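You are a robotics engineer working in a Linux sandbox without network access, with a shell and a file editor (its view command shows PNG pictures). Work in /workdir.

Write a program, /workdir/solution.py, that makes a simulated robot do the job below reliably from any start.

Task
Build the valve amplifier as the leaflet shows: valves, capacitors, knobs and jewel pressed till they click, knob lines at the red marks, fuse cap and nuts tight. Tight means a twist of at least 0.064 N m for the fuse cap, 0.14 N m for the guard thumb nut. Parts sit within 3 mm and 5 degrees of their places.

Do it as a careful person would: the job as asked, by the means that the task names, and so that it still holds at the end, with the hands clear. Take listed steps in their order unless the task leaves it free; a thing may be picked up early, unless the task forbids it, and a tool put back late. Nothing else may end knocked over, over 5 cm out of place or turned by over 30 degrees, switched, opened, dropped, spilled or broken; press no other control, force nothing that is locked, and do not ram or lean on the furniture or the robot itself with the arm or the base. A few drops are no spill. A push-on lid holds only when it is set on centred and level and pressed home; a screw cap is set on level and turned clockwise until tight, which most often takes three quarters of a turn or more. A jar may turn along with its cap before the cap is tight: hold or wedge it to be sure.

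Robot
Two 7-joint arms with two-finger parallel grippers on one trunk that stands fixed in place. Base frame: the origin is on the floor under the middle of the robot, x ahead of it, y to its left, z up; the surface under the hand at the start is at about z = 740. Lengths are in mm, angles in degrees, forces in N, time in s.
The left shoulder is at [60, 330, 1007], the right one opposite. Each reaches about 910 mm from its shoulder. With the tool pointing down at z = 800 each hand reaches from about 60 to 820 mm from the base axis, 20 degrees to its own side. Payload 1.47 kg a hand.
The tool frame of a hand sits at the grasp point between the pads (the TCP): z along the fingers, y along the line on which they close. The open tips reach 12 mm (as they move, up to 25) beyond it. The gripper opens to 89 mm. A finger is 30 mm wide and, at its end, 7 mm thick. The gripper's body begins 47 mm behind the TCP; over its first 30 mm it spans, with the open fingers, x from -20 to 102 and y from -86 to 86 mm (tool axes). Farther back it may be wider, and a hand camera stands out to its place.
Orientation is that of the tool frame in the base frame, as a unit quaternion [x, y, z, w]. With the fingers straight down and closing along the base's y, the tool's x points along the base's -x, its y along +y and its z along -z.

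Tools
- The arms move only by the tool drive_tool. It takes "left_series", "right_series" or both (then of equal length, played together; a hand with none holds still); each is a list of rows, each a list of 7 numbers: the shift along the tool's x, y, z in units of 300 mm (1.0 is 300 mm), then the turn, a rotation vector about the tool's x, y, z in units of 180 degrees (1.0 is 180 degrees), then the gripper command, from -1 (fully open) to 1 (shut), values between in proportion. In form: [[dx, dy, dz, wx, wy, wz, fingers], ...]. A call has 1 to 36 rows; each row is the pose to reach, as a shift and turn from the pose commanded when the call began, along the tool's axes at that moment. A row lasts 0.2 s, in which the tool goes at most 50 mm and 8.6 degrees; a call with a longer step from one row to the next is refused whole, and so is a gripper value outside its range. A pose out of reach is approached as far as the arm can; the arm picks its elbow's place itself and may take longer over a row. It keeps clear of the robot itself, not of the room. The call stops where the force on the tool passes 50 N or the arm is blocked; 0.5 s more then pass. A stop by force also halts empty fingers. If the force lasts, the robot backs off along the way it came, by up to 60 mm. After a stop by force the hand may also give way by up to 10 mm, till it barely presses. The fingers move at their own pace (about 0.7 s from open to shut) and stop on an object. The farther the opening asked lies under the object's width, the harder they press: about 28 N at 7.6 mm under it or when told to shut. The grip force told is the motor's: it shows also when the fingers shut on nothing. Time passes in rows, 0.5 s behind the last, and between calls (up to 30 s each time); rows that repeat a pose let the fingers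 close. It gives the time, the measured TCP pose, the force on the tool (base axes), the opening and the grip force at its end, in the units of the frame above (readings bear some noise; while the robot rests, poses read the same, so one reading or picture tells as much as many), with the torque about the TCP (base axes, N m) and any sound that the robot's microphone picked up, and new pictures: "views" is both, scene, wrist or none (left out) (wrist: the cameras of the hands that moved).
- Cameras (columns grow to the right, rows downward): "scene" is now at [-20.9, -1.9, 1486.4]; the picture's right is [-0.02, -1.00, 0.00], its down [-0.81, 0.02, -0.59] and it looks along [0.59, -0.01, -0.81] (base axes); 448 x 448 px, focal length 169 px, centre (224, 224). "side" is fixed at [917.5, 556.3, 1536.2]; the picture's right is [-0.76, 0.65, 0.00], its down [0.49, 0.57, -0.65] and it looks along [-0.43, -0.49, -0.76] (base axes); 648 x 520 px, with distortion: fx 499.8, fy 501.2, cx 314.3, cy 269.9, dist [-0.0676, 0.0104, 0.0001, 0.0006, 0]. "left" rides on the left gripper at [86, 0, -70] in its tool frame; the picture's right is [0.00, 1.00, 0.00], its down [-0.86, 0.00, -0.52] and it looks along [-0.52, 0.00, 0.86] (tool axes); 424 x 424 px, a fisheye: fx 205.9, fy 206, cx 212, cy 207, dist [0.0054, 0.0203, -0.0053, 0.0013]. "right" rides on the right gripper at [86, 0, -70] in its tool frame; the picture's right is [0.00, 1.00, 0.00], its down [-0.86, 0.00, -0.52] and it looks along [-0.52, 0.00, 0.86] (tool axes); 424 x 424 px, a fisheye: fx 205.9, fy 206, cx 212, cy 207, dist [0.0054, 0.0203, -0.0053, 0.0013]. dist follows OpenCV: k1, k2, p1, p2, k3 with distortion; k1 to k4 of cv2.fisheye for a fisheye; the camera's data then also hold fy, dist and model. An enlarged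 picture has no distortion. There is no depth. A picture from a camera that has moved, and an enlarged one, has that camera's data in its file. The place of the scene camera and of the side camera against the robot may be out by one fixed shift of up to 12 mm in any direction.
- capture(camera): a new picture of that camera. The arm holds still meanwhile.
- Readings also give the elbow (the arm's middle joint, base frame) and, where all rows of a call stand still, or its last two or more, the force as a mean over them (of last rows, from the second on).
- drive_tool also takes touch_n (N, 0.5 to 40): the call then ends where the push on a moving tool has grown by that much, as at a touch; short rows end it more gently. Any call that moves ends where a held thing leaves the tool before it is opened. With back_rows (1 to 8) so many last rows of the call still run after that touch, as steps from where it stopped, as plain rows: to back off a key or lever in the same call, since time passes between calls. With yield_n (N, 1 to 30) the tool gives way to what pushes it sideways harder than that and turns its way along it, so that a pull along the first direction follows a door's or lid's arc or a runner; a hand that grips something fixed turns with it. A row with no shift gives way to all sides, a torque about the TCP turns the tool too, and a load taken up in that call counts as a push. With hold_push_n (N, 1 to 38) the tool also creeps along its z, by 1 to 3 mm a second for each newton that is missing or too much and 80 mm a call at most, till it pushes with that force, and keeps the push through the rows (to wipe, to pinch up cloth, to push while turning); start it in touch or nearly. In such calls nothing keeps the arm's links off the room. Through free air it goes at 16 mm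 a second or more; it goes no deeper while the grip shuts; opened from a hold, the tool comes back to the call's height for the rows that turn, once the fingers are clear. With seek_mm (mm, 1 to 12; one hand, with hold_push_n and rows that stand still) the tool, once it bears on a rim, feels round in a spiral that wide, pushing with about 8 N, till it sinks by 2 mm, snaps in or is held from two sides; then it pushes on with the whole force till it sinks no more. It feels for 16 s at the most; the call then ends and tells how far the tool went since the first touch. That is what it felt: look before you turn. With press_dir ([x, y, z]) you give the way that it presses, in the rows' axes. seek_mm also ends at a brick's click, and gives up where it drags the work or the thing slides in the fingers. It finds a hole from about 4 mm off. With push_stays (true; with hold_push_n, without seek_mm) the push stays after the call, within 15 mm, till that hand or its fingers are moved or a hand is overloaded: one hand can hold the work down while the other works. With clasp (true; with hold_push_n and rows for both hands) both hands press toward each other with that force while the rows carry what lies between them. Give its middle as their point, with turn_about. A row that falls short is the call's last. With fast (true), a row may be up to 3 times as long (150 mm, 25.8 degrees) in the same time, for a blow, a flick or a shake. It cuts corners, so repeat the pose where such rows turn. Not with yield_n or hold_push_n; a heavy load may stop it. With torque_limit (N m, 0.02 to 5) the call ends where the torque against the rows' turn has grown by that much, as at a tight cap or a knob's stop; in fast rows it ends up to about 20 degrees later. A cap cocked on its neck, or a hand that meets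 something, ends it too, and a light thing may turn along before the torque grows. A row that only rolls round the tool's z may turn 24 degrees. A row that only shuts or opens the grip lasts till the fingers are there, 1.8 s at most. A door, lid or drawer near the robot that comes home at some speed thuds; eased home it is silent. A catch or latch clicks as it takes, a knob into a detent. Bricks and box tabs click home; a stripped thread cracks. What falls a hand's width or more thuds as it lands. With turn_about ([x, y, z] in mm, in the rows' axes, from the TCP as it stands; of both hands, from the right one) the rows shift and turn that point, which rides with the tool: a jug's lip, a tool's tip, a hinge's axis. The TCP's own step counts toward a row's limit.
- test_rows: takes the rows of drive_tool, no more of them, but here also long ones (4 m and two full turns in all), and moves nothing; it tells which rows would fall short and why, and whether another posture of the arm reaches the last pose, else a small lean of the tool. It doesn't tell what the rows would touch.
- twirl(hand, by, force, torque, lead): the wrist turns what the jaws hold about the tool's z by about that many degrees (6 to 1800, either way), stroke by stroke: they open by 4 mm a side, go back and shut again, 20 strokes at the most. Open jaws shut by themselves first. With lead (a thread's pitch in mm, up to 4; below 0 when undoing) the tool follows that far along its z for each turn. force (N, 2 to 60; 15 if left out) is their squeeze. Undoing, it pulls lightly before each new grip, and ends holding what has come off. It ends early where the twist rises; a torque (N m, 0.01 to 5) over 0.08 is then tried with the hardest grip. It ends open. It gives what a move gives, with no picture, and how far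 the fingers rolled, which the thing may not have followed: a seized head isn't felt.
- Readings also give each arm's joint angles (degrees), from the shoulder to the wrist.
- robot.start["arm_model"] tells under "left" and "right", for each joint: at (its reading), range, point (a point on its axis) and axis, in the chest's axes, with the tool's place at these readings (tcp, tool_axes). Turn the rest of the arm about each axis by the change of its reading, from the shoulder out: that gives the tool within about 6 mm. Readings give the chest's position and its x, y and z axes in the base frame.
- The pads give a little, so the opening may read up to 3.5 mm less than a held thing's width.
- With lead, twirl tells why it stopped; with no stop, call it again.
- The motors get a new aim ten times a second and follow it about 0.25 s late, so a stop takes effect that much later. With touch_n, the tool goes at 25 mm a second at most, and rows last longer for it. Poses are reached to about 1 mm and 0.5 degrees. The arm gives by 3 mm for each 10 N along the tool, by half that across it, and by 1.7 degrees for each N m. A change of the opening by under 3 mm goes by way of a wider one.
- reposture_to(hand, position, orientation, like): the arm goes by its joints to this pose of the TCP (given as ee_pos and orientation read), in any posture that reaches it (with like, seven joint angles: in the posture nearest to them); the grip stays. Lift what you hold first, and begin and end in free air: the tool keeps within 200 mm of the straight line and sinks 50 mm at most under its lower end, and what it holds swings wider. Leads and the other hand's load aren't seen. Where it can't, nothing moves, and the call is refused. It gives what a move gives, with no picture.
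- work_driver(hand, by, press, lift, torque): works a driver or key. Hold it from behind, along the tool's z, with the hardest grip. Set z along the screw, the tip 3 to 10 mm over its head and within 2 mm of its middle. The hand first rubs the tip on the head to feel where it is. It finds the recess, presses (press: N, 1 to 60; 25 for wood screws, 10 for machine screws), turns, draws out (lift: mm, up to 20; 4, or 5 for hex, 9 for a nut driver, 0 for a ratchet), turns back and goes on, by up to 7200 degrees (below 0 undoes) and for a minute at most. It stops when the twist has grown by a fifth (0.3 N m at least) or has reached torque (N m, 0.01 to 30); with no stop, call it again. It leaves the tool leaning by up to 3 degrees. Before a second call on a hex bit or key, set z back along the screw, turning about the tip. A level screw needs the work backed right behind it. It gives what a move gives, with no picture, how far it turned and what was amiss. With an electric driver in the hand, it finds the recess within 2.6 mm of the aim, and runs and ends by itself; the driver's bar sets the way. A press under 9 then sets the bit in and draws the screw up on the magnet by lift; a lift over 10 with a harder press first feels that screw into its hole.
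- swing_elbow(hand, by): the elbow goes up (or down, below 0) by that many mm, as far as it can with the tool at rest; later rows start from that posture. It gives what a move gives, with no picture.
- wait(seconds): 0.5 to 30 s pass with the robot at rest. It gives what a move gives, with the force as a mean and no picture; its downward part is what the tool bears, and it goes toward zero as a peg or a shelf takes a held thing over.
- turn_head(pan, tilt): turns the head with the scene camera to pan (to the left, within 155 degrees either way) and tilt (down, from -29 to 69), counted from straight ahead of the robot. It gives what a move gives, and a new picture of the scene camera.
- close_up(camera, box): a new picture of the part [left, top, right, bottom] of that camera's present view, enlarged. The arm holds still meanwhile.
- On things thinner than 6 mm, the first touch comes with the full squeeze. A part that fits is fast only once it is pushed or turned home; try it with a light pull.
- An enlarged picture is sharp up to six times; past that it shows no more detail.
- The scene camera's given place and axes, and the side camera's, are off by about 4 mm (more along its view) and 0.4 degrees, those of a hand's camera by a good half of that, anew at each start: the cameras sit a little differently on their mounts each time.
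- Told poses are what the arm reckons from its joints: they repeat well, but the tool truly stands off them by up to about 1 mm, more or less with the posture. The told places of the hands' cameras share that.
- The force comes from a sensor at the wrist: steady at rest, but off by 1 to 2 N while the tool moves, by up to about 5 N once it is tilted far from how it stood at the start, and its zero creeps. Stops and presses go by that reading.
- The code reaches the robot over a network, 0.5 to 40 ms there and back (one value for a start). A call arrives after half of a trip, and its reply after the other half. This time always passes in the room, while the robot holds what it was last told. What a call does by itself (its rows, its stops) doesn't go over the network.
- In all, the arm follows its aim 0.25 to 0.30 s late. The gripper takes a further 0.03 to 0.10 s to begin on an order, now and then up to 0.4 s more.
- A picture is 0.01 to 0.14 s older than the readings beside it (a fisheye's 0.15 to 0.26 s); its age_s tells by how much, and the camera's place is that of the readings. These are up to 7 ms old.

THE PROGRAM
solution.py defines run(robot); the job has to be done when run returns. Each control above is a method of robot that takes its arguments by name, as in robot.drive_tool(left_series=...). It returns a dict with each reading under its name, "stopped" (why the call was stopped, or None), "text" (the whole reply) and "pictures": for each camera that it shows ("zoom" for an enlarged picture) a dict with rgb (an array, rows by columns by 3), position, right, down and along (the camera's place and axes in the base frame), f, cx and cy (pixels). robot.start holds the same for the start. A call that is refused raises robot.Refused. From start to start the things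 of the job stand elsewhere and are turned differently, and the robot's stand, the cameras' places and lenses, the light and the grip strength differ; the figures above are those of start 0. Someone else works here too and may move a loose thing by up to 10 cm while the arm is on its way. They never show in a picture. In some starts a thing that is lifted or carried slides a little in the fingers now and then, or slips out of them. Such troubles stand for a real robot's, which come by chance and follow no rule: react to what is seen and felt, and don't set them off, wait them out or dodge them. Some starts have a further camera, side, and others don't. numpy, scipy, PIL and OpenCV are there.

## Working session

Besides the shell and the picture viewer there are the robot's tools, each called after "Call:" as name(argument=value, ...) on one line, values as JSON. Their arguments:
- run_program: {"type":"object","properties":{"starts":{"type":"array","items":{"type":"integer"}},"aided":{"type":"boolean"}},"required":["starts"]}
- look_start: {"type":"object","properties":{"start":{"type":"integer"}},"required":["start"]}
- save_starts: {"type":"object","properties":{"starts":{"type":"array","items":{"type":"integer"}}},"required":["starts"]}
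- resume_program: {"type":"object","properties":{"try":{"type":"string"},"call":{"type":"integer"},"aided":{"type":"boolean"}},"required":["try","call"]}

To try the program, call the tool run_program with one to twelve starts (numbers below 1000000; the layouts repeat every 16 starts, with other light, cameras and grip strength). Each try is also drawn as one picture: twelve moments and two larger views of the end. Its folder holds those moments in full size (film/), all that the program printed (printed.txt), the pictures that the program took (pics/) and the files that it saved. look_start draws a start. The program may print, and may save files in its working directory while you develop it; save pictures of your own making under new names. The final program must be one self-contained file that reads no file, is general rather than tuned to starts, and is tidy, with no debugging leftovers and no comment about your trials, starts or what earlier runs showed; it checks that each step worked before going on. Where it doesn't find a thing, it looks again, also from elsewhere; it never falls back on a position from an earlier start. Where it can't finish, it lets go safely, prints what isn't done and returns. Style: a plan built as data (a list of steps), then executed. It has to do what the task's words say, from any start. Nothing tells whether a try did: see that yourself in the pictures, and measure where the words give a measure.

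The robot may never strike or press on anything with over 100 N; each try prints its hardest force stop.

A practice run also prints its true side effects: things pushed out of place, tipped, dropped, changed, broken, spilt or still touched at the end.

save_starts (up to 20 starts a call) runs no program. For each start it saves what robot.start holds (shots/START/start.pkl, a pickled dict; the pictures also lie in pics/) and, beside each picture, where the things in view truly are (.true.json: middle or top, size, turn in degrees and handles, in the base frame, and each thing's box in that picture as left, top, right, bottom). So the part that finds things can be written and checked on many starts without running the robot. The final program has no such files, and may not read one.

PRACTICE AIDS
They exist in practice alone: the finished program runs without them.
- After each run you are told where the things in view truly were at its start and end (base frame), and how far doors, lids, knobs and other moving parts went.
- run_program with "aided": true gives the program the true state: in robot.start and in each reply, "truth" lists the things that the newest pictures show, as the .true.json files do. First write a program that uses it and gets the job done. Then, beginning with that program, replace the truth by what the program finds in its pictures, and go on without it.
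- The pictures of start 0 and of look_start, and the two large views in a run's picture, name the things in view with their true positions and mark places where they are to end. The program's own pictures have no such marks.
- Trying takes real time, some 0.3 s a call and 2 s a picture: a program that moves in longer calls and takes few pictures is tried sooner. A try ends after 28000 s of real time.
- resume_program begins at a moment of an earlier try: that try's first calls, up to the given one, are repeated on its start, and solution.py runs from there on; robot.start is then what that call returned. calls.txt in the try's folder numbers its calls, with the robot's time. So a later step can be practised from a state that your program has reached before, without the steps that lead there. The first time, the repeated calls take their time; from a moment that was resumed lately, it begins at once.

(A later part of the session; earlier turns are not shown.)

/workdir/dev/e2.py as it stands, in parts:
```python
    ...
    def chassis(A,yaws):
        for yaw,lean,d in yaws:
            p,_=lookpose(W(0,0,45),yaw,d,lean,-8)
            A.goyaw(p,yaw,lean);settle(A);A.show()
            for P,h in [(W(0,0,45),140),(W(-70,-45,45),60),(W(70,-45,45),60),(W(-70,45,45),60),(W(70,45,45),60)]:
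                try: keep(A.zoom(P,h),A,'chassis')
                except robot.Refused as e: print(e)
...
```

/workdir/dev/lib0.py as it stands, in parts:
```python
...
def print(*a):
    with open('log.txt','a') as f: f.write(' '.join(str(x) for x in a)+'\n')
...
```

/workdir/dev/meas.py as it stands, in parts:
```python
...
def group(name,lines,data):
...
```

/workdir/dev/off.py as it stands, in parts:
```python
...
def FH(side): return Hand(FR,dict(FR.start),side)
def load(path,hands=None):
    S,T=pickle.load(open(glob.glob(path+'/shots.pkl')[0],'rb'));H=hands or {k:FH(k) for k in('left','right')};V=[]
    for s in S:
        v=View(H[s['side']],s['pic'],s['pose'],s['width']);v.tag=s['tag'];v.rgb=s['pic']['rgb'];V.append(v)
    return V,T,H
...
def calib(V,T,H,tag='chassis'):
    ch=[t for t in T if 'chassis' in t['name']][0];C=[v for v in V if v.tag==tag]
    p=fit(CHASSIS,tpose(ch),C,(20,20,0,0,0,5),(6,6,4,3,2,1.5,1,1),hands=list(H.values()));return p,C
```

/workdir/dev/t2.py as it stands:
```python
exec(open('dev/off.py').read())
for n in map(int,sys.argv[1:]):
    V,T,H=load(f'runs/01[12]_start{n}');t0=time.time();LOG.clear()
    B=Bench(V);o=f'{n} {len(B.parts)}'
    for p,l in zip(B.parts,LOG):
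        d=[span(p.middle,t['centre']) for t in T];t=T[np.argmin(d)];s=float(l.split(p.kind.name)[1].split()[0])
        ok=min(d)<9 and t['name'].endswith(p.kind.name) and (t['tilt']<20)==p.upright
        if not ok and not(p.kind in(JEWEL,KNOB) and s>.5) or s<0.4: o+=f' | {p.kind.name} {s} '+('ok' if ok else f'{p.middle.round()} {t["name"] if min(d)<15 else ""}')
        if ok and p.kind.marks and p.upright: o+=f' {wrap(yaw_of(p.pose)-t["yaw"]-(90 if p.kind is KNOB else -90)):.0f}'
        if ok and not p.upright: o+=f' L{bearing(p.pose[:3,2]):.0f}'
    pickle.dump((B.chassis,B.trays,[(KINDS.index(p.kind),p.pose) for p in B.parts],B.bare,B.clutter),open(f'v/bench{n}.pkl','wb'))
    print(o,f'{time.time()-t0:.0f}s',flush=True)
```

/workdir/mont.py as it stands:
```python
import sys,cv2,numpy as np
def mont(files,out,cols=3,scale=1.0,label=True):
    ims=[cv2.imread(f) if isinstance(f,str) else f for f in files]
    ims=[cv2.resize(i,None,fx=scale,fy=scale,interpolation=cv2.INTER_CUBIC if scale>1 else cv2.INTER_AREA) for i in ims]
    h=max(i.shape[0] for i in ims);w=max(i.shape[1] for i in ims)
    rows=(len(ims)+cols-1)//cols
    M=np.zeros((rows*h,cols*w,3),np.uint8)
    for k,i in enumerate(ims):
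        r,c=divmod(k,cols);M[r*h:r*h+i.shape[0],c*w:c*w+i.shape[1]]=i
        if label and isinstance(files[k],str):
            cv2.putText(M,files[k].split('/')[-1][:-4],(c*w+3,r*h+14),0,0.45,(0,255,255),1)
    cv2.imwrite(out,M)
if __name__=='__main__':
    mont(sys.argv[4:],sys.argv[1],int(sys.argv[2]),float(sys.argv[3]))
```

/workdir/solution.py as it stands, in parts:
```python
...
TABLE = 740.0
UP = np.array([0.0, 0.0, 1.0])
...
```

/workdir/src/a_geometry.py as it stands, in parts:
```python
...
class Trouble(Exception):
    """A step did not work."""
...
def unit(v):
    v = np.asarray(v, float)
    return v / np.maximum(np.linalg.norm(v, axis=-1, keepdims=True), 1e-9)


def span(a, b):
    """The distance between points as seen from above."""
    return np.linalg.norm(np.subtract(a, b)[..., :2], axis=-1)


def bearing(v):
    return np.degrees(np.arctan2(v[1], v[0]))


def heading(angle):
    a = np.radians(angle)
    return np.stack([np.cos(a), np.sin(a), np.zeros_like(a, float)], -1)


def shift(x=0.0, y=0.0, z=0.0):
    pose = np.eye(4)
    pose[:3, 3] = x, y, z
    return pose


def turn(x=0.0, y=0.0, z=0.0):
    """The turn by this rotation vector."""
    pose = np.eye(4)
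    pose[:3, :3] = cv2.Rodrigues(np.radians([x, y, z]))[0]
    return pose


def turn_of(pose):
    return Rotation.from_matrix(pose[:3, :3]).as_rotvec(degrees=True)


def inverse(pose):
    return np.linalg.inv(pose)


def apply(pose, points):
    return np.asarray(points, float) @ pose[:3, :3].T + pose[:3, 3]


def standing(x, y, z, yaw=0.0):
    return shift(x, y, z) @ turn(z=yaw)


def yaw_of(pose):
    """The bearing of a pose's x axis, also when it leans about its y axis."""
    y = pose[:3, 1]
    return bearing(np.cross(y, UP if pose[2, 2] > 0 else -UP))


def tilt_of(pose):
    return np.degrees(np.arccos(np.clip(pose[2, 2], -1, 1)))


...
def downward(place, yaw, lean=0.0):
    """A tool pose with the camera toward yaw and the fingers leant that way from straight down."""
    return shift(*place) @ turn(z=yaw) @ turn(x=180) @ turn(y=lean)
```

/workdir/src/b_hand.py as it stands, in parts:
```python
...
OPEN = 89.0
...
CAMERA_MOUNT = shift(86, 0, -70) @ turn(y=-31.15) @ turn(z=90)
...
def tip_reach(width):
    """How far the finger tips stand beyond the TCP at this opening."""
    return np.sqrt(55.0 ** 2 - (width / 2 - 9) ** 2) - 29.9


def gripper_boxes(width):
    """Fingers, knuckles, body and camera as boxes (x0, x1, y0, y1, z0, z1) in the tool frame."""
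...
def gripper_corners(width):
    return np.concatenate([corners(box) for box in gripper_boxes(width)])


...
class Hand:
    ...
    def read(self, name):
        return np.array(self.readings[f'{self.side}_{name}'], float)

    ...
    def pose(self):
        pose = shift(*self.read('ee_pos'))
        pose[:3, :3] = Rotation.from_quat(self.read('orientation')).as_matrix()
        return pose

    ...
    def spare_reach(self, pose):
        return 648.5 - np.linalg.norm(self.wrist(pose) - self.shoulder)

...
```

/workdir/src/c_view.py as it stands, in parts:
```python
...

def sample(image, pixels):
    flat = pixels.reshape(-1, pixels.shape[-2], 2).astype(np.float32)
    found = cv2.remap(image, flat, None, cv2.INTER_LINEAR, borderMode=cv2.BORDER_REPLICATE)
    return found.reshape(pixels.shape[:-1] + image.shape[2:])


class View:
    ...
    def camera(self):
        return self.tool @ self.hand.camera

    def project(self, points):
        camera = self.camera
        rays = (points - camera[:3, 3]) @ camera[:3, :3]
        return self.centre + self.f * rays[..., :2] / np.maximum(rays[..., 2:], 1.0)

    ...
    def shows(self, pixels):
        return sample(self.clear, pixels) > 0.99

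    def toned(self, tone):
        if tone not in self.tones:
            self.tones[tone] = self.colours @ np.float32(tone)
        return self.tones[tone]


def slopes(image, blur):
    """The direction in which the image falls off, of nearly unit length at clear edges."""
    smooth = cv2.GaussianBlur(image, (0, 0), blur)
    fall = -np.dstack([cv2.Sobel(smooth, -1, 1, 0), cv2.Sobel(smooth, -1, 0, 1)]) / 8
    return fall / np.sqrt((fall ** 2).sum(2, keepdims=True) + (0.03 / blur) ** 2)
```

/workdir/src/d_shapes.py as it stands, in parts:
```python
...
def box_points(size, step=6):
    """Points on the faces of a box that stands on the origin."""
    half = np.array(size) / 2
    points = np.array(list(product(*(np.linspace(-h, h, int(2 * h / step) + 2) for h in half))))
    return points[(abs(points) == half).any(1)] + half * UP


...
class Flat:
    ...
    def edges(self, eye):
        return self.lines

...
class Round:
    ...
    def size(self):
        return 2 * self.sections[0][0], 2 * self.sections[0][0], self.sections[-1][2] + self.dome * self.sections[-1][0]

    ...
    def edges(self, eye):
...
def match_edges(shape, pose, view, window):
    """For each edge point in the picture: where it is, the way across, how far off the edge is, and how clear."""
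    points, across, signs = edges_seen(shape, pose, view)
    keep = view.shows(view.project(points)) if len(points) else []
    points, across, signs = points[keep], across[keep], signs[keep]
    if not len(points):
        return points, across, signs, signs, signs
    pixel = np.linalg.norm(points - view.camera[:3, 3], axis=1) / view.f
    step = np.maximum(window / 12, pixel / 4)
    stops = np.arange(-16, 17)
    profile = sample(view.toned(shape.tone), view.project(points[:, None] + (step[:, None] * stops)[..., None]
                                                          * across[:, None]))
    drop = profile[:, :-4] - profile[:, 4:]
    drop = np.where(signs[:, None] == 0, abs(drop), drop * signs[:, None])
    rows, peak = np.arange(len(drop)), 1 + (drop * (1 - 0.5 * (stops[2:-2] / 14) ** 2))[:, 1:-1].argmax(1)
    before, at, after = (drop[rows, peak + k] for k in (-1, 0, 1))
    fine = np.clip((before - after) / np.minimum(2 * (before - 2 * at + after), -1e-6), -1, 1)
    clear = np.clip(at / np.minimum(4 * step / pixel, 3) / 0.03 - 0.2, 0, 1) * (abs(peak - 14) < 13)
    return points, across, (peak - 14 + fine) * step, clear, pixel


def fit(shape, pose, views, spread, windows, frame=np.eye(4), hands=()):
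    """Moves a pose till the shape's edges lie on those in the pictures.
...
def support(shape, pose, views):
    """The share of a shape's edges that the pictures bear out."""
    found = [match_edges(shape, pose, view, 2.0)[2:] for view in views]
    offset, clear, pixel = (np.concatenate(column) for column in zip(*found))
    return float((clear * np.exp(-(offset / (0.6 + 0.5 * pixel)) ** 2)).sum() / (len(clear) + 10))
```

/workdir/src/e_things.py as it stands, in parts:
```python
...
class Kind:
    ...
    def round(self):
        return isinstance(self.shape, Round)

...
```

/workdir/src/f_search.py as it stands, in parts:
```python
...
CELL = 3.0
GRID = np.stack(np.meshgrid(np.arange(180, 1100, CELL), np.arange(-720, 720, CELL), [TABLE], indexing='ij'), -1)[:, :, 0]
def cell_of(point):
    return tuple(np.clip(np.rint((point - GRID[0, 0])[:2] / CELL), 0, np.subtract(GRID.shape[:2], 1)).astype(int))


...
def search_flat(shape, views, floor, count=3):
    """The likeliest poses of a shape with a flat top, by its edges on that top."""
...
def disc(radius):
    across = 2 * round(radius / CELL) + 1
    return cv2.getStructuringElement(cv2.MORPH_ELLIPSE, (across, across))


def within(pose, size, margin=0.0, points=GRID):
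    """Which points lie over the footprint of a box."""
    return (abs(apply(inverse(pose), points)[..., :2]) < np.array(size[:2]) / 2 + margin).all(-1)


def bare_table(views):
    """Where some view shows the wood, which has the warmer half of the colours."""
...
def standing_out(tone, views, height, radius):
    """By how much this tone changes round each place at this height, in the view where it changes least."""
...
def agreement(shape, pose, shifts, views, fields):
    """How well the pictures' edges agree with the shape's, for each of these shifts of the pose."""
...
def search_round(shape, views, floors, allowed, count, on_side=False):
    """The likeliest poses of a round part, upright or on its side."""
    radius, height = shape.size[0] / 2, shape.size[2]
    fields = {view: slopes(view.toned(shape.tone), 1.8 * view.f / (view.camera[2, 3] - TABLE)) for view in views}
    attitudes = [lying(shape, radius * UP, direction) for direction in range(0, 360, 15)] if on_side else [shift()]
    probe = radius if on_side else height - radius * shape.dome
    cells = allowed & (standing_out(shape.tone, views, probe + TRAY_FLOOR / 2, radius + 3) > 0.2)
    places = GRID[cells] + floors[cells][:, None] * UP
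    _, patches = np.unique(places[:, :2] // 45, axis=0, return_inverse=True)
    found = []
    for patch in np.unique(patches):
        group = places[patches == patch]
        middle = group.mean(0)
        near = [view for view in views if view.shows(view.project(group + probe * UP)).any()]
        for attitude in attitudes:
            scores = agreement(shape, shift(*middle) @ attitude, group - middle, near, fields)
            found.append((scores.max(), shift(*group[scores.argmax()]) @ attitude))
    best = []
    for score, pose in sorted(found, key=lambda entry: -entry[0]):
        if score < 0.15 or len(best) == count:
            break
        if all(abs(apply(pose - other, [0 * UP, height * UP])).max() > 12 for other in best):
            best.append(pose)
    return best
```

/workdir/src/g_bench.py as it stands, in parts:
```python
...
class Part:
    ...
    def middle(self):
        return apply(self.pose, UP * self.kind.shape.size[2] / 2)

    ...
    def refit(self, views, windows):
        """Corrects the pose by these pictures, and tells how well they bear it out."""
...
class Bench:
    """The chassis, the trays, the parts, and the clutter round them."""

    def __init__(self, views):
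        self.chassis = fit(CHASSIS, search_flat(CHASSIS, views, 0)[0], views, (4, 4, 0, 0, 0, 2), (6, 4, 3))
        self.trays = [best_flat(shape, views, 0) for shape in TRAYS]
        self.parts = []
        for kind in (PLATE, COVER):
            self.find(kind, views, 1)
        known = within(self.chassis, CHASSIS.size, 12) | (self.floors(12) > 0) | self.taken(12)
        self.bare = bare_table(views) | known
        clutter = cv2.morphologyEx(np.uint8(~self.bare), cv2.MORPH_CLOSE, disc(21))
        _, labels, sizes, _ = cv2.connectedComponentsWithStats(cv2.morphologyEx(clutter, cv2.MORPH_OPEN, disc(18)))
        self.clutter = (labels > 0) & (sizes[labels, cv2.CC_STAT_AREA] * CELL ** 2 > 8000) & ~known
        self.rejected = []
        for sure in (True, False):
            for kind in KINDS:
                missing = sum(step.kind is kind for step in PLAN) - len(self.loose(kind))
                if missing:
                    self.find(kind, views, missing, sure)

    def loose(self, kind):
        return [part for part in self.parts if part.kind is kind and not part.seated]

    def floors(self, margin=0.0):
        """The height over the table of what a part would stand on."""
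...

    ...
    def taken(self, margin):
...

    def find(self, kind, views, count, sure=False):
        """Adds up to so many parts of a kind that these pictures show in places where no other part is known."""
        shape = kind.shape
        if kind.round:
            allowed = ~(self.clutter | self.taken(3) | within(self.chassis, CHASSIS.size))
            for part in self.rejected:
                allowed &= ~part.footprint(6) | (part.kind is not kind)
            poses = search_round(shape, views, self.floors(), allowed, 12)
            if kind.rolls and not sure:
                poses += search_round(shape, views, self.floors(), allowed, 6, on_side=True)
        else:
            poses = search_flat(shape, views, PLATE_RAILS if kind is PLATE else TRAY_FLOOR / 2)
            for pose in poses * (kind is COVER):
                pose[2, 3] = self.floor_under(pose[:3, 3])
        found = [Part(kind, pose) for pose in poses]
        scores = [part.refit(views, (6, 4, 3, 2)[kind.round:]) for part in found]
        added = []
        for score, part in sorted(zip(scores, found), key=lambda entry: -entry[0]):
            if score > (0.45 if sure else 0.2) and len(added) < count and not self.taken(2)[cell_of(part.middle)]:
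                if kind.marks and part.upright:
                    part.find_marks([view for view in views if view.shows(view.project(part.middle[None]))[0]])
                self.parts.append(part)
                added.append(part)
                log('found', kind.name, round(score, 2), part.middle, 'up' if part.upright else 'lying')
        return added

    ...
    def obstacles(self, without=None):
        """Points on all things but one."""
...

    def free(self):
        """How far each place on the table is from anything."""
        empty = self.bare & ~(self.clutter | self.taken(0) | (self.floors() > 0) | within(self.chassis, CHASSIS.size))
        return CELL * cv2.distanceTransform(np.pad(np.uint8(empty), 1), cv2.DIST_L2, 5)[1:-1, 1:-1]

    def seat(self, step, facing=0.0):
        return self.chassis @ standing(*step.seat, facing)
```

```bash
cd /workdir; python3 - <<'EOF'
s=open('src/c_view.py').read()
s=s.replace('''def sample(image, pixels):
    flat =''','''def sample(image, pixels):
    if not pixels.size:
        return np.zeros(pixels.shape[:-1] + image.shape[2:])
    flat =''')
open('src/c_view.py','w').write(s)
s=open('src/d_shapes.py').read()
s=s.replace('''    keep = view.shows(view.project(points)) if len(points) else []''','''    keep = view.shows(view.project(points))''')
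open('src/d_shapes.py','w').write(s)
EOF
cat > dev/t5.py <<'EOF'
exec(open('dev/off.py').read())
for n in range(16,32):
    V,T,H=load(f'runs/01[12]_start{n}');p0=search_flat(CHASSIS,V,0)[0];o=f'{n}'
    for W in ((5,4,3,2,2),(8,8,6,6,4,4,3,2,2),(12,12,9,9,6,6,4,3,2,2)):
        for h in H.values(): h.camera=CAMERA_MOUNT.copy()
        p=fit(CHASSIS,p0,V,(9,9,0,0,0,3),W,hands=list(H.values()))
        o+=' | '+' '.join(f'{support(CHASSIS,p,[v for v in V if v.hand is h]):.2f}' for h in H.values())
    print(o)
rng=np.random.default_rng(0)
for n in (16,28):
    V,T,H=load(f'runs/013_start{n}');p0,C=calib(V,T,H);good={k:h.camera.copy() for k,h in H.items()}
    for W in ((6,6,4,3,2,1.5,1,1),(12,12,9,9,6,6,4,3,2,1.5,1,1)):
        o=[]
        for k in range(8):
            for s,h in H.items(): h.camera=good[s]@shift(*rng.normal(0,2.5,3))@turn(*rng.normal(0,.3,3))
            p=fit(CHASSIS,p0@standing(*rng.normal(0,3,2),0,rng.normal(0,1.5)),C,(9,9,0,0,0,3),W,hands=list(H.values()))
            o.append(support(CHASSIS,p,C))
        print(n,W,np.array(o))
EOF
python3 dev/t5.py
```

```text
16 | 0.85 0.79 | 0.85 0.79 | 0.85 0.79
17 | 0.89 0.88 | 0.89 0.88 | 0.89 0.88
18 | 0.84 0.84 | 0.84 0.84 | 0.84 0.84
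19 | 0.87 0.87 | 0.87 0.87 | 0.87 0.87
20 | 0.86 0.89 | 0.86 0.89 | 0.86 0.89
21 | 0.88 0.89 | 0.89 0.89 | 0.88 0.89
22 | 0.90 0.87 | 0.90 0.87 | 0.90 0.87
23 | 0.85 0.85 | 0.85 0.85 | 0.85 0.85
24 | 0.31 0.89 | 0.89 0.89 | 0.89 0.89
25 | 0.85 0.35 | 0.84 0.86 | 0.84 0.86
26 | 0.84 0.82 | 0.84 0.82 | 0.84 0.82
27 | 0.89 0.87 | 0.89 0.87 | 0.89 0.87
28 | 0.85 0.86 | 0.84 0.86 | 0.85 0.86
29 | 0.86 0.84 | 0.86 0.84 | 0.86 0.84
30 | 0.89 0.88 | 0.89 0.88 | 0.89 0.88
31 | 0.87 0.75 | 0.87 0.75 | 0.87 0.75
16 (6, 6, 4, 3, 2, 1.5, 1, 1) [0.73 0.73 0.73 0.73 0.73 0.73 0.73 0.73]
16 (12, 12, 9, 9, 6, 6, 4, 3, 2, 1.5, 1, 1) [0.73 0.73 0.73 0.73 0.73 0.74 0.73 0.73]
28 (6, 6, 4, 3, 2, 1.5, 1, 1) [0.87 0.87 0.87 0.87 0.87 0.87 0.87 0.87]
28 (12, 12, 9, 9, 6, 6, 4, 3, 2, 1.5, 1, 1) [0.87 0.87 0.87 0.87 0.87 0.87 0.87 0.87]
```

```bash
cd /workdir; python3 - <<'EOF'
s=open('src/g_bench.py').read()
s=s.replace('''    def __init__(self, views):
        self.chassis = fit(CHASSIS, search_flat(CHASSIS, views, 0)[0], views, (4, 4, 0, 0, 0, 2), (6, 4, 3))
''','''    def __init__(self, chassis, views):
        self.chassis = chassis
''')
open('src/g_bench.py','w').write(s)
s=open('dev/t2.py').read()
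s=s.replace("B=Bench(V);","B=Bench(fit(CHASSIS,search_flat(CHASSIS,V,0)[0],V,(9,9,0,0,0,3),(12,9,9,6,6,4,3,2,2),hands=list(H.values())),V);")
open('dev/t2.py','w').write(s)
EOF
python3 dev/t2.py 16 17 18 19 20 21 22 23 > v/o1 & python3 dev/t2.py 24 25 26 27 28 29 30 31 > v/o2; wait; cat v/o1 v/o2
```

```text
16 17 1 1 0 -1 -4 -1 48s
17 17 1 2 1 1 | small valve 0.43 [ 589. -631.  767.]  83s
18 17 0 -0 -0 -4 | large valve 0.29 [830.   9. 754.]  90s
19 17 -1 1 0 2 -2 -5 38s
20 17 -2 1 0 -1 -0 -1 44s
21 17 -0 -2 -1 -1 -3 43s
22 17 -1 1 1 2 3 L25 85s
23 17 -1 0 -1 -1 -1 -1 L6 55s
24 17 1 0 -2 0 -2 48s
25 17 1 -0 -2 -1 3 45s
26 17 1 -1 38 0 0 39s
27 17 -0 0 -1 -1 -1 45s
28 17 -1 -1 -0 -2 L-15 L-9 L11 101s
29 17 0 -1 0 1 1 L59 63s
30 17 0 -2 94 -1 | small valve 0.38 [ 390. -194.  767.]  79s
31 17 1 -1 -0 1 1 46s
```

```bash
cd /workdir; cat >> dev/off.py <<'EOF'
def bench(n):
    c,tr,P,bare,cl=pickle.load(open(f'v/bench{n}.pkl','rb'));B=Bench.__new__(Bench)
    B.chassis,B.trays,B.parts,B.bare,B.clutter,B.rejected=c,tr,[Part(KINDS[k],p) for k,p in P],bare,cl,[];return B
EOF
cat > dev/t3.py <<'EOF'
exec(open('dev/off.py').read())
ims=[]
for n,kind,c in ((18,LARGE_VALVE,(755,-321,746)),(30,SMALL_VALVE,(648,-309,746)),(17,SMALL_VALVE,(565,-150,740))):
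    V,T,H=load(f'runs/01[12]_start{n}');fit(CHASSIS,search_flat(CHASSIS,V,0)[0],V,(9,9,0,0,0,3),(12,9,9,6,6,4,3,2,2),hands=list(H.values()))
    B=bench(n);B.parts.pop();sh=kind.shape;c=np.array(c,float)
    allowed = ~(B.clutter | B.taken(3) | within(B.chassis, CHASSIS.size))
    print(n,allowed[cell_of(c)],B.floors()[cell_of(c)],B.clutter[cell_of(c)])
    for p in search_round(sh,V,B.floors(),allowed,12,n==17)[:7]:
        q=Part(kind,p);m=q.middle;print('  ',m,round(q.refit(V,(4,3,2)),2),q.middle)
    im=np.dstack([B.bare*255,B.clutter*255,B.floors()*40]).astype(np.uint8);ims.append(im[::-1,::-1].copy())
mont(ims,'v/a.png',3)
EOF
python3 dev/t3.py
```

```text
18 True 6.0 False
   [ 645.  -498.   775.9] 0.25 [ 645.13 -496.38  775.9 ]
   [ 768.  -321.   781.9] 0.26 [ 767.95 -323.19  781.91]
   [747.   -3.  775.9] 0.19 [746.24  -3.64 775.9 ]
   [768.  -39.  775.9] 0.12 [766.73 -38.77 775.89]
   [ 621.  -387.   781.9] 0.23 [ 623.31 -386.21  781.9 ]
   [465.  -84.  775.9] 0.17 [464.91 -84.29 775.89]
   [ 750.  -459.   781.9] 0.2 [ 749.71 -455.56  781.9 ]
30 True 6.0 False
   [ 390.  -195.   767.4] 0.38 [ 390.47 -193.62  767.4 ]
   [405.  -90.  767.4] 0.3 [405.33 -90.63 767.41]
   [ 396.  -153.   767.4] 0.36 [ 396.42 -153.56  767.4 ]
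   [411.  -45.  767.4] 0.36 [411.79 -44.97 767.42]
   [ 645.  -318.   773.4] 0.25 [ 646.69 -316.34  773.41]
   [ 771.  -423.   773.4] 0.22 [ 773.2  -423.67  773.41]
   [ 777.  -324.   767.4] 0.3 [ 778.1  -324.53  767.41]
17 True 0.0 False
   [549.  345.  756.5] 0.27 [548.81 344.62 756.5 ]
   [549.  351.  756.5] 0.24 [550.2  349.99 756.5 ]
   [528.  369.  756.5] 0.28 [527.21 367.66 756.53]
   [537.  369.  756.5] 0.27 [536.7  367.98 756.51]
   [ 588.  -606.   750.5] 0.35 [ 588.96 -606.58  750.49]
   [549.  360.  756.5] 0.27 [547.94 358.69 756.51]
   [522.  366.  756.5] 0.26 [522.97 366.17 756.53]
```

View /workdir/v/a.png

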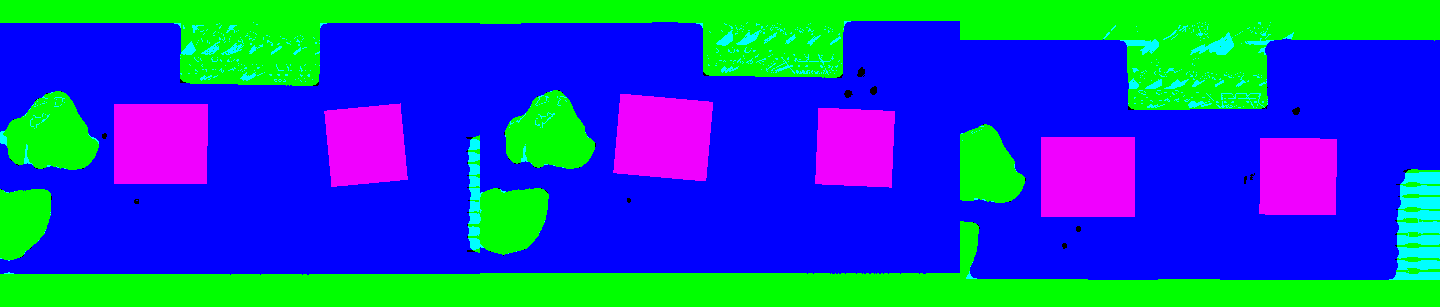

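```bash
cd /workdir; cat > dev/t3.py <<'EOF'
exec(open('dev/off.py').read())
ims=[]
for n,kind,c in ((18,LARGE_VALVE,(756,-321,746)),(30,SMALL_VALVE,(648,-309,746))):
    V,T,H=load(f'runs/01[12]_start{n}');fit(CHASSIS,search_flat(CHASSIS,V,0)[0],V,(9,9,0,0,0,3),(12,9,9,6,6,4,3,2,2),hands=list(H.values()))
    sh=kind.shape;c=np.array(c,float);V=[v for v in V if v.shows(v.project(c[None]+40*UP))[0]]
    F={v: slopes(v.toned(sh.tone), 1.8 * v.f / (v.camera[2, 3] - TABLE)) for v in V}
    S=np.array([(x,y,0) for x in range(-6,13,3) for y in range(-9,7,3)],float)
    print(agreement(sh,shift(*c),S,V,F).reshape(7,6))
    so=standing_out(sh.tone,V,sh.size[2]-sh.size[0]/2+3,sh.size[0]/2+3);print([round(so[cell_of(c+s)],2) for s in S[::5]])
    for v in V[:4]:
        u=tuple(v.project(c+30*UP));f=F[v];ims.append(cv2.resize(cv2.getRectSubPix(np.uint8(np.dstack([f[...,0]*127+128,f[...,1]*127+128,v.rgb[...,0]])),(100,100),u),None,fx=3,fy=3))
mont(ims,'v/a.png',4)
EOF
python3 dev/t3.py
```

```text
[[-0.11 -0.13  0.04  0.15  0.15  0.13]
 [-0.06 -0.05 -0.01  0.28  0.41  0.26]
 [ 0.04  0.12  0.2   0.32  0.42  0.33]
 [ 0.12  0.09  0.12  0.14  0.11  0.04]
 [ 0.32  0.25  0.23  0.23  0.27  0.3 ]
 [ 0.45  0.38  0.32  0.27  0.31  0.39]
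 [ 0.45  0.4   0.34  0.32  0.35  0.38]]
[np.float64(1.2), np.float64(1.25), np.float64(1.21), np.float64(1.21), np.float64(1.17), np.float64(1.13), np.float64(1.11), np.float64(1.22), np.float64(1.21)]
[[ 0.29  0.25  0.22  0.08  0.19  0.16]
 [ 0.34  0.31  0.35  0.35  0.34  0.23]
 [ 0.37  0.35  0.42  0.4   0.39  0.25]
 [ 0.33  0.26  0.22  0.12  0.21  0.14]
 [ 0.21  0.13  0.03 -0.04  0.05 -0.  ]
 [ 0.17  0.09 -0.01 -0.06  0.02 -0.04]
 [ 0.12  0.12 -0.01 -0.04  0.04 -0.05]]
[np.float64(1.14), np.float64(1.18), np.float64(1.19), np.float64(1.26), np.float64(1.24), np.float64(1.18), np.float64(1.18), np.float64(1.15), np.float64(1.05)]
```

View /workdir/v/a.png

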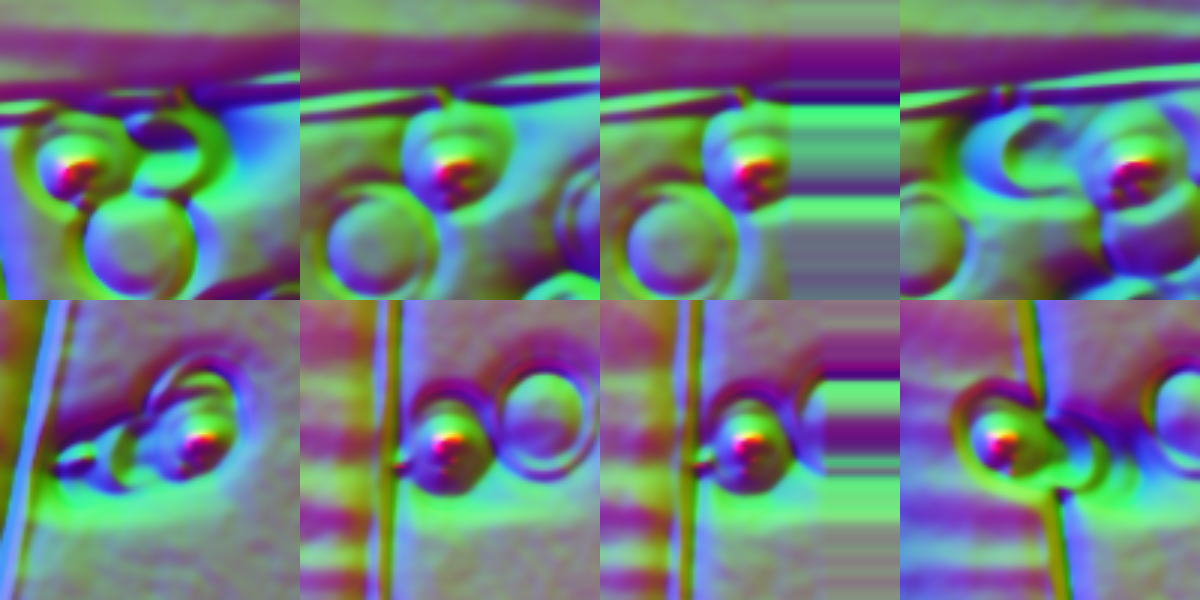

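```bash
cd /workdir; python3 - <<'EOF'
s=open('src/c_view.py').read()
s=s.replace('''    smooth = cv2.GaussianBlur(image, (0, 0), blur)
''','''    smooth = cv2.GaussianBlur(image, (0, 0), blur) - shade * cv2.GaussianBlur(image, (0, 0), 2 * blur)
''').replace("def slopes(image, blur):","def slopes(image, blur, shade=0.0):").replace('of nearly unit length at clear edges."""','of nearly unit length at clear edges, less this share of shade."""')
open('src/c_view.py','w').write(s)
s=open('src/f_search.py').read()
s=s.replace("fields = {view: slopes(view.toned(shape.tone), 1.8 * view.f / (view.camera[2, 3] - TABLE)) for view in views}","fields = {view: slopes(view.toned(shape.tone), 1.5 * view.f / (view.camera[2, 3] - TABLE), 0.9) for view in views}")
s=s.replace('''            found.append((scores.max(), shift(*group[scores.argmax()]) @ attitude))
''','''            found += [(scores[k], shift(*group[k]) @ attitude) for k in np.argsort(-scores)[:1 if on_side else 20]]
''')
s=s.replace("if score < 0.15 or len(best) == count","if score < 0.1 or len(best) == count").replace("height * UP])).max() > 12 for","height * UP])).max() > 7 for")
open('src/f_search.py','w').write(s)
s=open('src/g_bench.py').read()
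s=s.replace("allowed, 12)","allowed, 16)").replace("allowed, 6, on_side","allowed, 12, on_side")
s=s.replace("allowed = ~(self.clutter | self.taken(3) | within(self.chassis, CHASSIS.size))","allowed = ~(self.taken(3) | within(self.chassis, CHASSIS.size, 5))\n            allowed &= (cv2.dilate(np.uint8(self.clutter), disc(12)) == 0) | (self.floors() > 0)")
open('src/g_bench.py','w').write(s)
EOF
python3 dev/t2.py 16 17 18 19 20 21 22 23 > v/o1 & python3 dev/t2.py 24 25 26 27 28 29 30 31 > v/o2; wait; cat v/o1 v/o2
```

```text
16 17 1 1 0 -1 -4 -1 59s
17 17 1 2 1 1 | small valve 0.38 [ 443. -372.  751.]  95s
18 17 0 -0 -0 -4 | large valve 0.38 ok 1 99s
19 17 -1 1 0 2 -2 -5 50s
20 17 -2 1 0 -1 -0 -1 47s
21 17 -0 -2 -1 -1 -3 59s
22 17 -1 1 1 2 3 | thumb nut 0.2 [ 647. -407.  753.] capacitor L25 106s
23 17 -1 0 -1 -1 -1 -1 L6 49s
24 17 1 0 -2 0 -2 58s
25 17 1 -0 -2 -1 3 59s
26 17 1 -1 38 0 0 45s
27 17 -0 0 -1 -1 -1 55s
28 17 -1 -1 -0 -2 L-15 L-9 L11 117s
29 17 0 0 -1 1 1 L59 76s
30 17 0 -2 94 -1 -0 59s
31 17 1 -1 0 1 1 44s
```

```bash
cd /workdir; python3 - <<'EOF'
s=open('src/g_bench.py').read()
s=s.replace("allowed &= (cv2.dilate(np.uint8(self.clutter), disc(12)) == 0) | (self.floors() > 0)","allowed &= (cv2.dilate(np.uint8(self.clutter), disc(12 * sure)) == 0) | (self.floors() > 0)")
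open('src/g_bench.py','w').write(s)
EOF
cat > src/h_grasp.py <<'EOF'
# ---------------------------------------------------------------- choosing grasps

PLAY = 10.0
HOVER = 12.0


@dataclass
class Transfer:
    """A way to move a part: the hand, the part's pose in the tool frame, the width gripped, and where it goes."""
    hand: Hand
    grip: np.ndarray
    width: float
    goal: np.ndarray
    to_seat: bool
    cost: float


def pinching(point, yaw, lean, width, bite, offset=0.0):
    """The tool pose that has this point between the pads, bite from their tips and offset toward their lower side."""
    return downward(point, yaw, lean) @ shift(-offset * np.sign(lean), 0, bite - tip_reach(width))


def ways_to_take(part):
    """Tool poses that take a part, with the width between the pads."""
    kind, (length, width, height) = part.kind, part.kind.shape.size
    bite = min(12, (height - kind.tips) / 2)
    if not part.upright:
        point = apply(part.pose, UP * min(kind.tips + bite, 0.62 * height))
        for yaw, lean in product(bearing(part.pose[:3, 2]) + np.array([0, 180]), range(-60, 61, 10)):
            sine, cosine = abs(np.sin(np.radians(lean))), np.cos(np.radians(lean))
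            yield pinching(point, yaw, lean, width, (width / 2 - 2.2 - 8 * sine) / cosine, 8), width
        return
    for yaw, lean in product(range(0, 360, 15 if kind.round else 90), (0, -10, -20, -30, -40, -50, -60)):
        across = length if yaw % 180 else width
        sine, cosine = abs(np.sin(np.radians(lean))), np.cos(np.radians(lean))
        offset = 8 * (height < 25)
        level = max(kind.tips + bite, min(kind.tips, 4) + bite * cosine + (16 - offset) * sine)
        if across + PLAY < OPEN and level < height - 2:
            yield pinching(apply(part.pose, level * UP), yaw_of(part.pose) + yaw, lean, across, bite, offset), across


def clearance(tool, width, points):
    """The gap between these points and the gripper, on its way in along its axis."""
    boxes = np.array(gripper_boxes(width))
    low, high = boxes[:, 0::2] - (0, 0, 300), boxes[:, 1::2]
    local = apply(inverse(tool), points)
    local = local[(abs(local[:, :2] - (25, 0)) < 105).all(1) & (local[:, 2] < 45), None]
    return np.maximum(low - local, local - high).max(2).min(initial=20.0)


def in_the_way(tool, target, points):
    """How far these points reach into the camera's sight of a target."""
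    sight = apply(tool, CAMERA_MOUNT[:3, 3]) - target
    rays = points[points[:, 2] > target[2] + 5] - target
    along = np.clip(rays @ unit(sight), 0, np.linalg.norm(sight))
    return 16 - np.linalg.norm(rays - along[:, None] * unit(sight), axis=1).min(initial=16.0)


def strain(hand, tool, width, points, lift=30.0):
    """How awkward this tool pose is; without bound if the arm cannot take it or would hit something."""
    reach, roll = min(hand.spare_reach(tool), hand.spare_reach(shift(z=lift) @ tool)), abs(hand.roll(tool))
    lowest = apply(tool, gripper_corners(width))[:, 2].min()
    if reach < 4 or roll > 155 or lowest < TABLE + 1.5:
        return np.inf
    gap = clearance(tool, width + PLAY, points[points[:, 2] > lowest - 1.5])
    lean = 180 - tilt_of(tool)
    sideways = lean * (1 - heading(bearing(tool[:3, 3] - hand.shoulder)) @ heading(bearing(tool[:3, 2])))
    if gap < 0.5 or sideways > 55:
        return np.inf
    return 30 / gap + 20 / reach + 2 * (roll / 150) ** 4 + lean / 10 + sideways / 10


def free_spots(bench, hand, part, count=6):
    """Places on the bare table where this hand can comfortably set a part down and take it again."""
    reach = span(GRID, hand.shoulder)
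    merit = np.minimum(bench.free(), 90) - abs(reach - 480) / 5 - abs(GRID[..., 1] - hand.sign * 150) / 15
    merit[(bench.free() < 25 + part.kind.shape.size[0] / 2) | (reach < 330) | (reach > 660)] = -np.inf
    spots = []
    while len(spots) < count and np.isfinite(merit.max()):
        spots.append(GRID[np.unravel_index(merit.argmax(), merit.shape)])
        merit[span(GRID, spots[-1]) < 70] = -np.inf
    return spots


def plan_transfer(bench, hands, part, step, aside=False):
    """The best way to bring a part to its seat; failing that, to stand it on a free spot; failing that, to lay it there."""
    kind, points = part.kind, bench.obstacles(without=part)
    near = points[span(points, part.middle) < 280]
    takes = [(cost + np.linalg.norm(turn_of(inverse(hand.pose) @ tool)) / 200, hand, inverse(tool) @ part.pose, width)
             for hand in hands for tool, width in ways_to_take(part) if (cost := strain(hand, tool, width, near)) < np.inf]
    takes.sort(key=lambda take: take[0])

    def best(goals, steepest, to_seat=False):
        found, known = Transfer(None, None, 0, None, to_seat, np.inf), {}
        for cost, hand, grip, width in takes:
            if cost > found.cost or 180 - tilt_of(grip) > steepest:
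                continue
            for extra, goal in goals[hand]:
                tool = goal @ inverse(grip)
                key = hand, *np.round(tool[:3, :3], 1).flat, *np.round(tool[:3, 3] / 5)
                if key not in known:
                    near = points[span(points, goal[:3, 3]) < 280]
                    lift = step.entry + HOVER if to_seat else 30
                    known[key] = strain(hand, tool, width, near, lift)
                    if to_seat and known[key] < np.inf:
                        known[key] += in_the_way(shift(z=lift) @ tool, goal[:3, 3] + lift * UP, near) / 2
                total = cost + extra + known[key] + to_seat * (kind.marks is not KNOB.marks and bool(kind.marks)) \
                    * 20 * max(-grip[0, 0] - 0.2, 0)
                if total < found.cost:
                    found = Transfer(hand, grip, width, goal, to_seat, total)
        return found if found.hand else None

    seats = dict.fromkeys(hands, [(0, bench.seat(step, facing)) for facing in step.facings])
    found = not aside and best(seats, 1 if step.twist else 21, to_seat=True)
    if not found:
        spots = {hand: list(enumerate(free_spots(bench, hand, part))) for hand in hands}
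        found = best({hand: [(rank / 3, standing(*spot, yaw)) for rank, spot in spots[hand] for yaw in range(0, 360, 30)]
                      for hand in hands}, 62)
    if not found and not part.upright:
        spin = standing(*part.middle, bearing(part.pose[:3, 2]))
        found = best({hand: [(rank / 3 + abs(swing) / 10, standing(*(spot + UP * kind.shape.size[0] / 2),
                                                                   bearing(hand.shoulder - spot) + swing)
                              @ inverse(spin) @ part.pose) for rank, spot in spots[hand] for swing in range(-90, 91, 30)]
                      for hand in hands}, 180)
    if not found:
        raise Trouble(f'no way to take the {kind.name} at {part.middle.round()}')
    return found


def shortfall(bench, hands, chassis):
    """How far the worst seat lies beyond the easy reach of the hand on its part's side."""
    worst = 0.0
    for step in PLAN:
        for part in bench.loose(step.kind):
            hand = min(hands, key=lambda hand: span(hand.shoulder, part.middle))
            place = apply(chassis, step.seat) + UP * (step.entry + HOVER + step.kind.tips + 25)
            worst = max(worst, 14 - hand.spare_reach(downward(place, 0)))
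    return worst


def plan_pull(bench, hands):
    """The shortest clear pull that brings all seats within reach: the hand, its pose at the transformer, the way."""
    room = bench.free(chassis=False)
    outline = apply(bench.chassis, box_points((280, 190, 0), 10))
    gap_at = {}
    options = []
    for way in map(np.array, product(range(0, -261, -10), range(-90, 91, 10), [0])):
        path = outline + np.linspace(0.25, 1, 4)[:, None, None] * way
        gap = room[cell_of(path)].min()
        options.append((np.linalg.norm(way) / 10 + 2 * shortfall(bench, hands, shift(*way) @ bench.chassis)
                        + 300 / (gap + 3), way))
    way = min(options, key=lambda option: option[0])[1]
    points = bench.obstacles()
    points = points[~within(bench.chassis @ shift(y=60), (70, 56), 0, points)]
    pulls = []
    for hand, yaw, lean in product(hands, range(0, 360, 90), (0, -10, -20, -30, -40)):
        width = 66 if yaw % 180 else 52
        tool = bench.chassis @ pinching((0, 60, 78), yaw, lean, width, 12)
        cost = strain(hand, tool, width, points) + strain(hand, shift(*way) @ tool, width, apply(shift(*way), points))
        pulls.append((cost - 2 * abs(tool[:3, 1] @ unit(way)), hand, tool, width))
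    cost, hand, tool, width = min(pulls, key=lambda pull: pull[0])
    if cost == np.inf:
        raise Trouble('no way to take hold of the chassis')
    return hand, tool, width, way


EOF
python3 - <<'EOF'
s=open('/workdir/src/f_search.py').read()
s=s.replace('''    return tuple(np.clip(np.rint((point - GRID[0, 0])[:2] / CELL), 0, np.subtract(GRID.shape[:2], 1)).astype(int))''','''    cells = np.clip(np.rint((point - GRID[0, 0])[..., :2] / CELL), 0, np.subtract(GRID.shape[:2], 1)).astype(int)
    return cells[..., 0], cells[..., 1]''')
open('/workdir/src/f_search.py','w').write(s)
s=open('/workdir/src/g_bench.py').read()
s=s.replace('''    def free(self):
        """How far each place on the table is from anything."""
        empty = self.bare & ~(self.clutter | self.taken(0) | (self.floors() > 0) | within(self.chassis, CHASSIS.size))
''','''    def free(self, chassis=True):
        """How far each place on the table is from anything, or from anything but the chassis."""
        empty = ~(self.clutter | self.taken(0) | (self.floors() > 0) | within(self.chassis, CHASSIS.size) & chassis)
''').replace('''        self.bare = bare_table(views) | known
        clutter = cv2.morphologyEx(np.uint8(~self.bare), cv2''','''        clutter = cv2.morphologyEx(np.uint8(~(bare_table(views) | known)), cv2''')
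open('/workdir/src/g_bench.py','w').write(s)
EOF
sed -i 's/,B.bare,B.clutter),open/,None,B.clutter),open/' dev/t2.py
cat > dev/t6.py <<'EOF'
exec(open('dev/off.py').read())
H=[FH('right'),FH('left')]
for n in map(int,sys.argv[1:]):
    B=bench(n);t0=time.time();o=f'{n} ch {B.chassis[:2,3].round()} {yaw_of(B.chassis):.0f} short {shortfall(B,H,B.chassis):.0f}'
    if shortfall(B,H,B.chassis)>0:
        try:
            h,tool,w,way=plan_pull(B,H);B.chassis=shift(*way)@B.chassis
            gap=B.free(False)[cell_of(apply(B.chassis,box_points((280,190,0),10)))].min()
            o+=f' pull {way[:2]} {h.side[0]} w{w} lean{180-tilt_of(tool):.0f} rest {shortfall(B,H,B.chassis):.0f} gap {gap:.0f}'
        except Trouble as e: o+=str(e)
    o+='\n    '
    for st in PLAN:
        if not B.loose(st.kind): o+=' MISSING';continue
        p=min(B.loose(st.kind),key=lambda p:p.middle[0]);o+=' '+''.join(w[0] for w in st.kind.name.split())+':'
        for k in range(4):
            try: T=plan_transfer(B,H,p,st)
            except Trouble as e: o+=f'FAIL{p.middle[:2].round()}';p.seated=True;p.pose=B.seat(st);break
            lean=180-tilt_of(p.pose@inverse(T.grip))
            o+=('' if T.hand.sign*p.middle[1]>0 else 'X')+(f'L{lean:.0f}/' if lean>1 else '')+f'{T.cost:.0f}'+('' if T.to_seat else '>')
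            p.pose=T.goal
            if T.to_seat: p.seated=True;break
    print(o,f'{time.time()-t0:.0f}s',flush=True)
EOF
python3 dev/t6.py 16 17 18 19 20 21 22 23 > v/o1 & python3 dev/t6.py 24 25 26 27 28 29 30 31 > v/o2; wait; cat v/o1 v/o2
```

```text
16 ch [479. -26.] 29 short 0
     c:4 c:4 tc:6 sv:5 lv:5 lv:L10/16 sv:7 f:4 fc:X6 j:6 k:L10/13 k:7 s:5 s:6 gp:29 tn:5 tn:6 3s
17 ch [544.  19.] -90 short 0
     c:5 c:4 tc:10 sv:FAIL[ 443. -372.] lv:7 lv:8 sv:10 f:4 fc:6 j:6 k:7 k:7 s:5 s:6 gp:30 tn:5 tn:5 3s
18 ch [627. -78.] 31 short 102 pull [-150  -30] l w66 lean0 rest 0 gap 33
     c:4 c:4 tc:X6 sv:6 lv:6 lv:6 sv:7 f:5 fc:7 j:L10/44 k:L10/12 k:7 s:6 s:6 gp:25 tn:5 tn:FAIL[691. 405.] 4s
19 ch [ 588. -118.] 10 short 108 pull [-130   20] r w66 lean0 rest 0 gap 39
     c:4 c:L10/9 tc:6 sv:5 lv:7 lv:6 sv:7 f:X4 fc:X6 j:8 k:L20/89 k:L10/22 s:5 s:6 gp:25 tn:5 tn:5 4s
20 ch [560. -19.] -26 short 47 pull [-30  50] r w66 lean0 rest 0 gap 33
     c:4 c:L40/16>X4 tc:6 sv:5 lv:L20/20 lv:FAIL[ 941. -310.] sv:7 f:4 fc:6 j:28 k:7 k:6 s:6 s:7 gp:FAIL[803. 285.] tn:5 tn:5 5s
21 ch [697. -75.] 8 short 173 pull [-190   30] r w66 lean0 rest 1 gap 24
     c:4 c:L20/14 tc:7 sv:4 lv:L30/14>5 lv:L40/16>5 sv:7 f:5 fc:8 j:6 k:13 k:L10/26 s:6 s:8 gp:FAIL[821. 239.] tn:5 tn:FAIL[633. 360.] 6s
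22 ch [557. -33.] -67 short 35 pull [-60   0] l w52 lean0 rest 0 gap 15
     c:4 c:5 tc:6 sv:5 lv:7 lv:FAIL[ 783. -309.] sv:8 f:4 fc:6 j:6 k:7 k:L10/33 s:5 s:6 gp:30 tn:12 tn:5 4s
23 ch [558. -41.] 179 short 35 pull [-40  20] r w66 lean0 rest 0 gap 55
     c:4 c:FAIL[ 842. -402.] tc:X6 sv:6 lv:8 lv:L20/30 sv:8 f:4 fc:6 j:7 k:14 k:5 s:6 s:5 gp:29 tn:5 tn:5 4s
24 ch [495.  29.] -161 short 0
     c:4 c:4 tc:6 sv:5 lv:10 lv:10 sv:8 f:4 fc:6 j:11 k:9 k:6 s:5 s:5 gp:29 tn:5 tn:17 3s
25 ch [424. -34.] -135 short 0
     c:4 c:L10/9 tc:6 sv:4 lv:9 lv:L10/19 sv:11 f:4 fc:26 j:6 k:5 k:7 s:5 s:5 gp:31 tn:5 tn:5 3s
26 ch [607. -12.] 163 short 75 pull [-80  30] r w66 lean0 rest 0 gap 58
     c:4 c:4 tc:6 sv:5 lv:L10/23 lv:L40/15>6 sv:8 f:4 fc:26 j:7 k:6 k:7 s:6 s:5 gp:26 tn:5 tn:5 5s
27 ch [669. 100.] 174 short 160 pull [-130  -70] l w66 lean0 rest 14 gap 12
     c:5 c:L20/13 tc:7 sv:6 lv:L20/13>7 lv:L50/19>7 sv:9 f:5 fc:7 j:L10/50 k:15 k:L10/44 s:8 s:9 gp:FAIL[849. 379.] tn:5 tn:5 6s
28 ch [591.   1.] 158 short 59 pull [-60  20] r w66 lean0 rest 0 gap 45
     c:FAIL[ 689. -374.] c:FAIL[ 888. -337.] tc:6 sv:5 lv:L20/24 lv:FAIL[ 820. -284.] sv:7 f:4 fc:15 j:8 k:27 k:6 s:7 s:5 gp:25 tn:5 tn:FAIL[809. 501.] 4s
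29 ch [625.  84.] -94 short 94 pull [-120  -10] l w52 lean0 rest 0 gap 52
     c:FAIL[ 662. -282.] c:L20/14 tc:6 sv:6 lv:L20/19 lv:L30/15>X6 sv:L20/12>X8 f:4 fc:6 j:7 k:5 k:6 s:5 s:6 gp:27 tn:5 tn:5 6s
30 ch [ 541. -127.] -8 short 87 pull [-80  50] r w66 lean0 rest 0 gap 30
     c:4 c:L20/15 tc:6 sv:6 lv:L20/38 lv:L40/16>9 sv:8 f:X4 fc:7 j:6 k:17 k:7 s:6 s:7 gp:FAIL[766. 161.] tn:5 tn:11 5s
31 ch [437.  -1.] -167 short 0
     c:4 c:6 tc:6 sv:5 lv:8 lv:8 sv:9 f:4 fc:6 j:6 k:11 k:6 s:5 s:5 gp:27 tn:5 tn:5 3s
```

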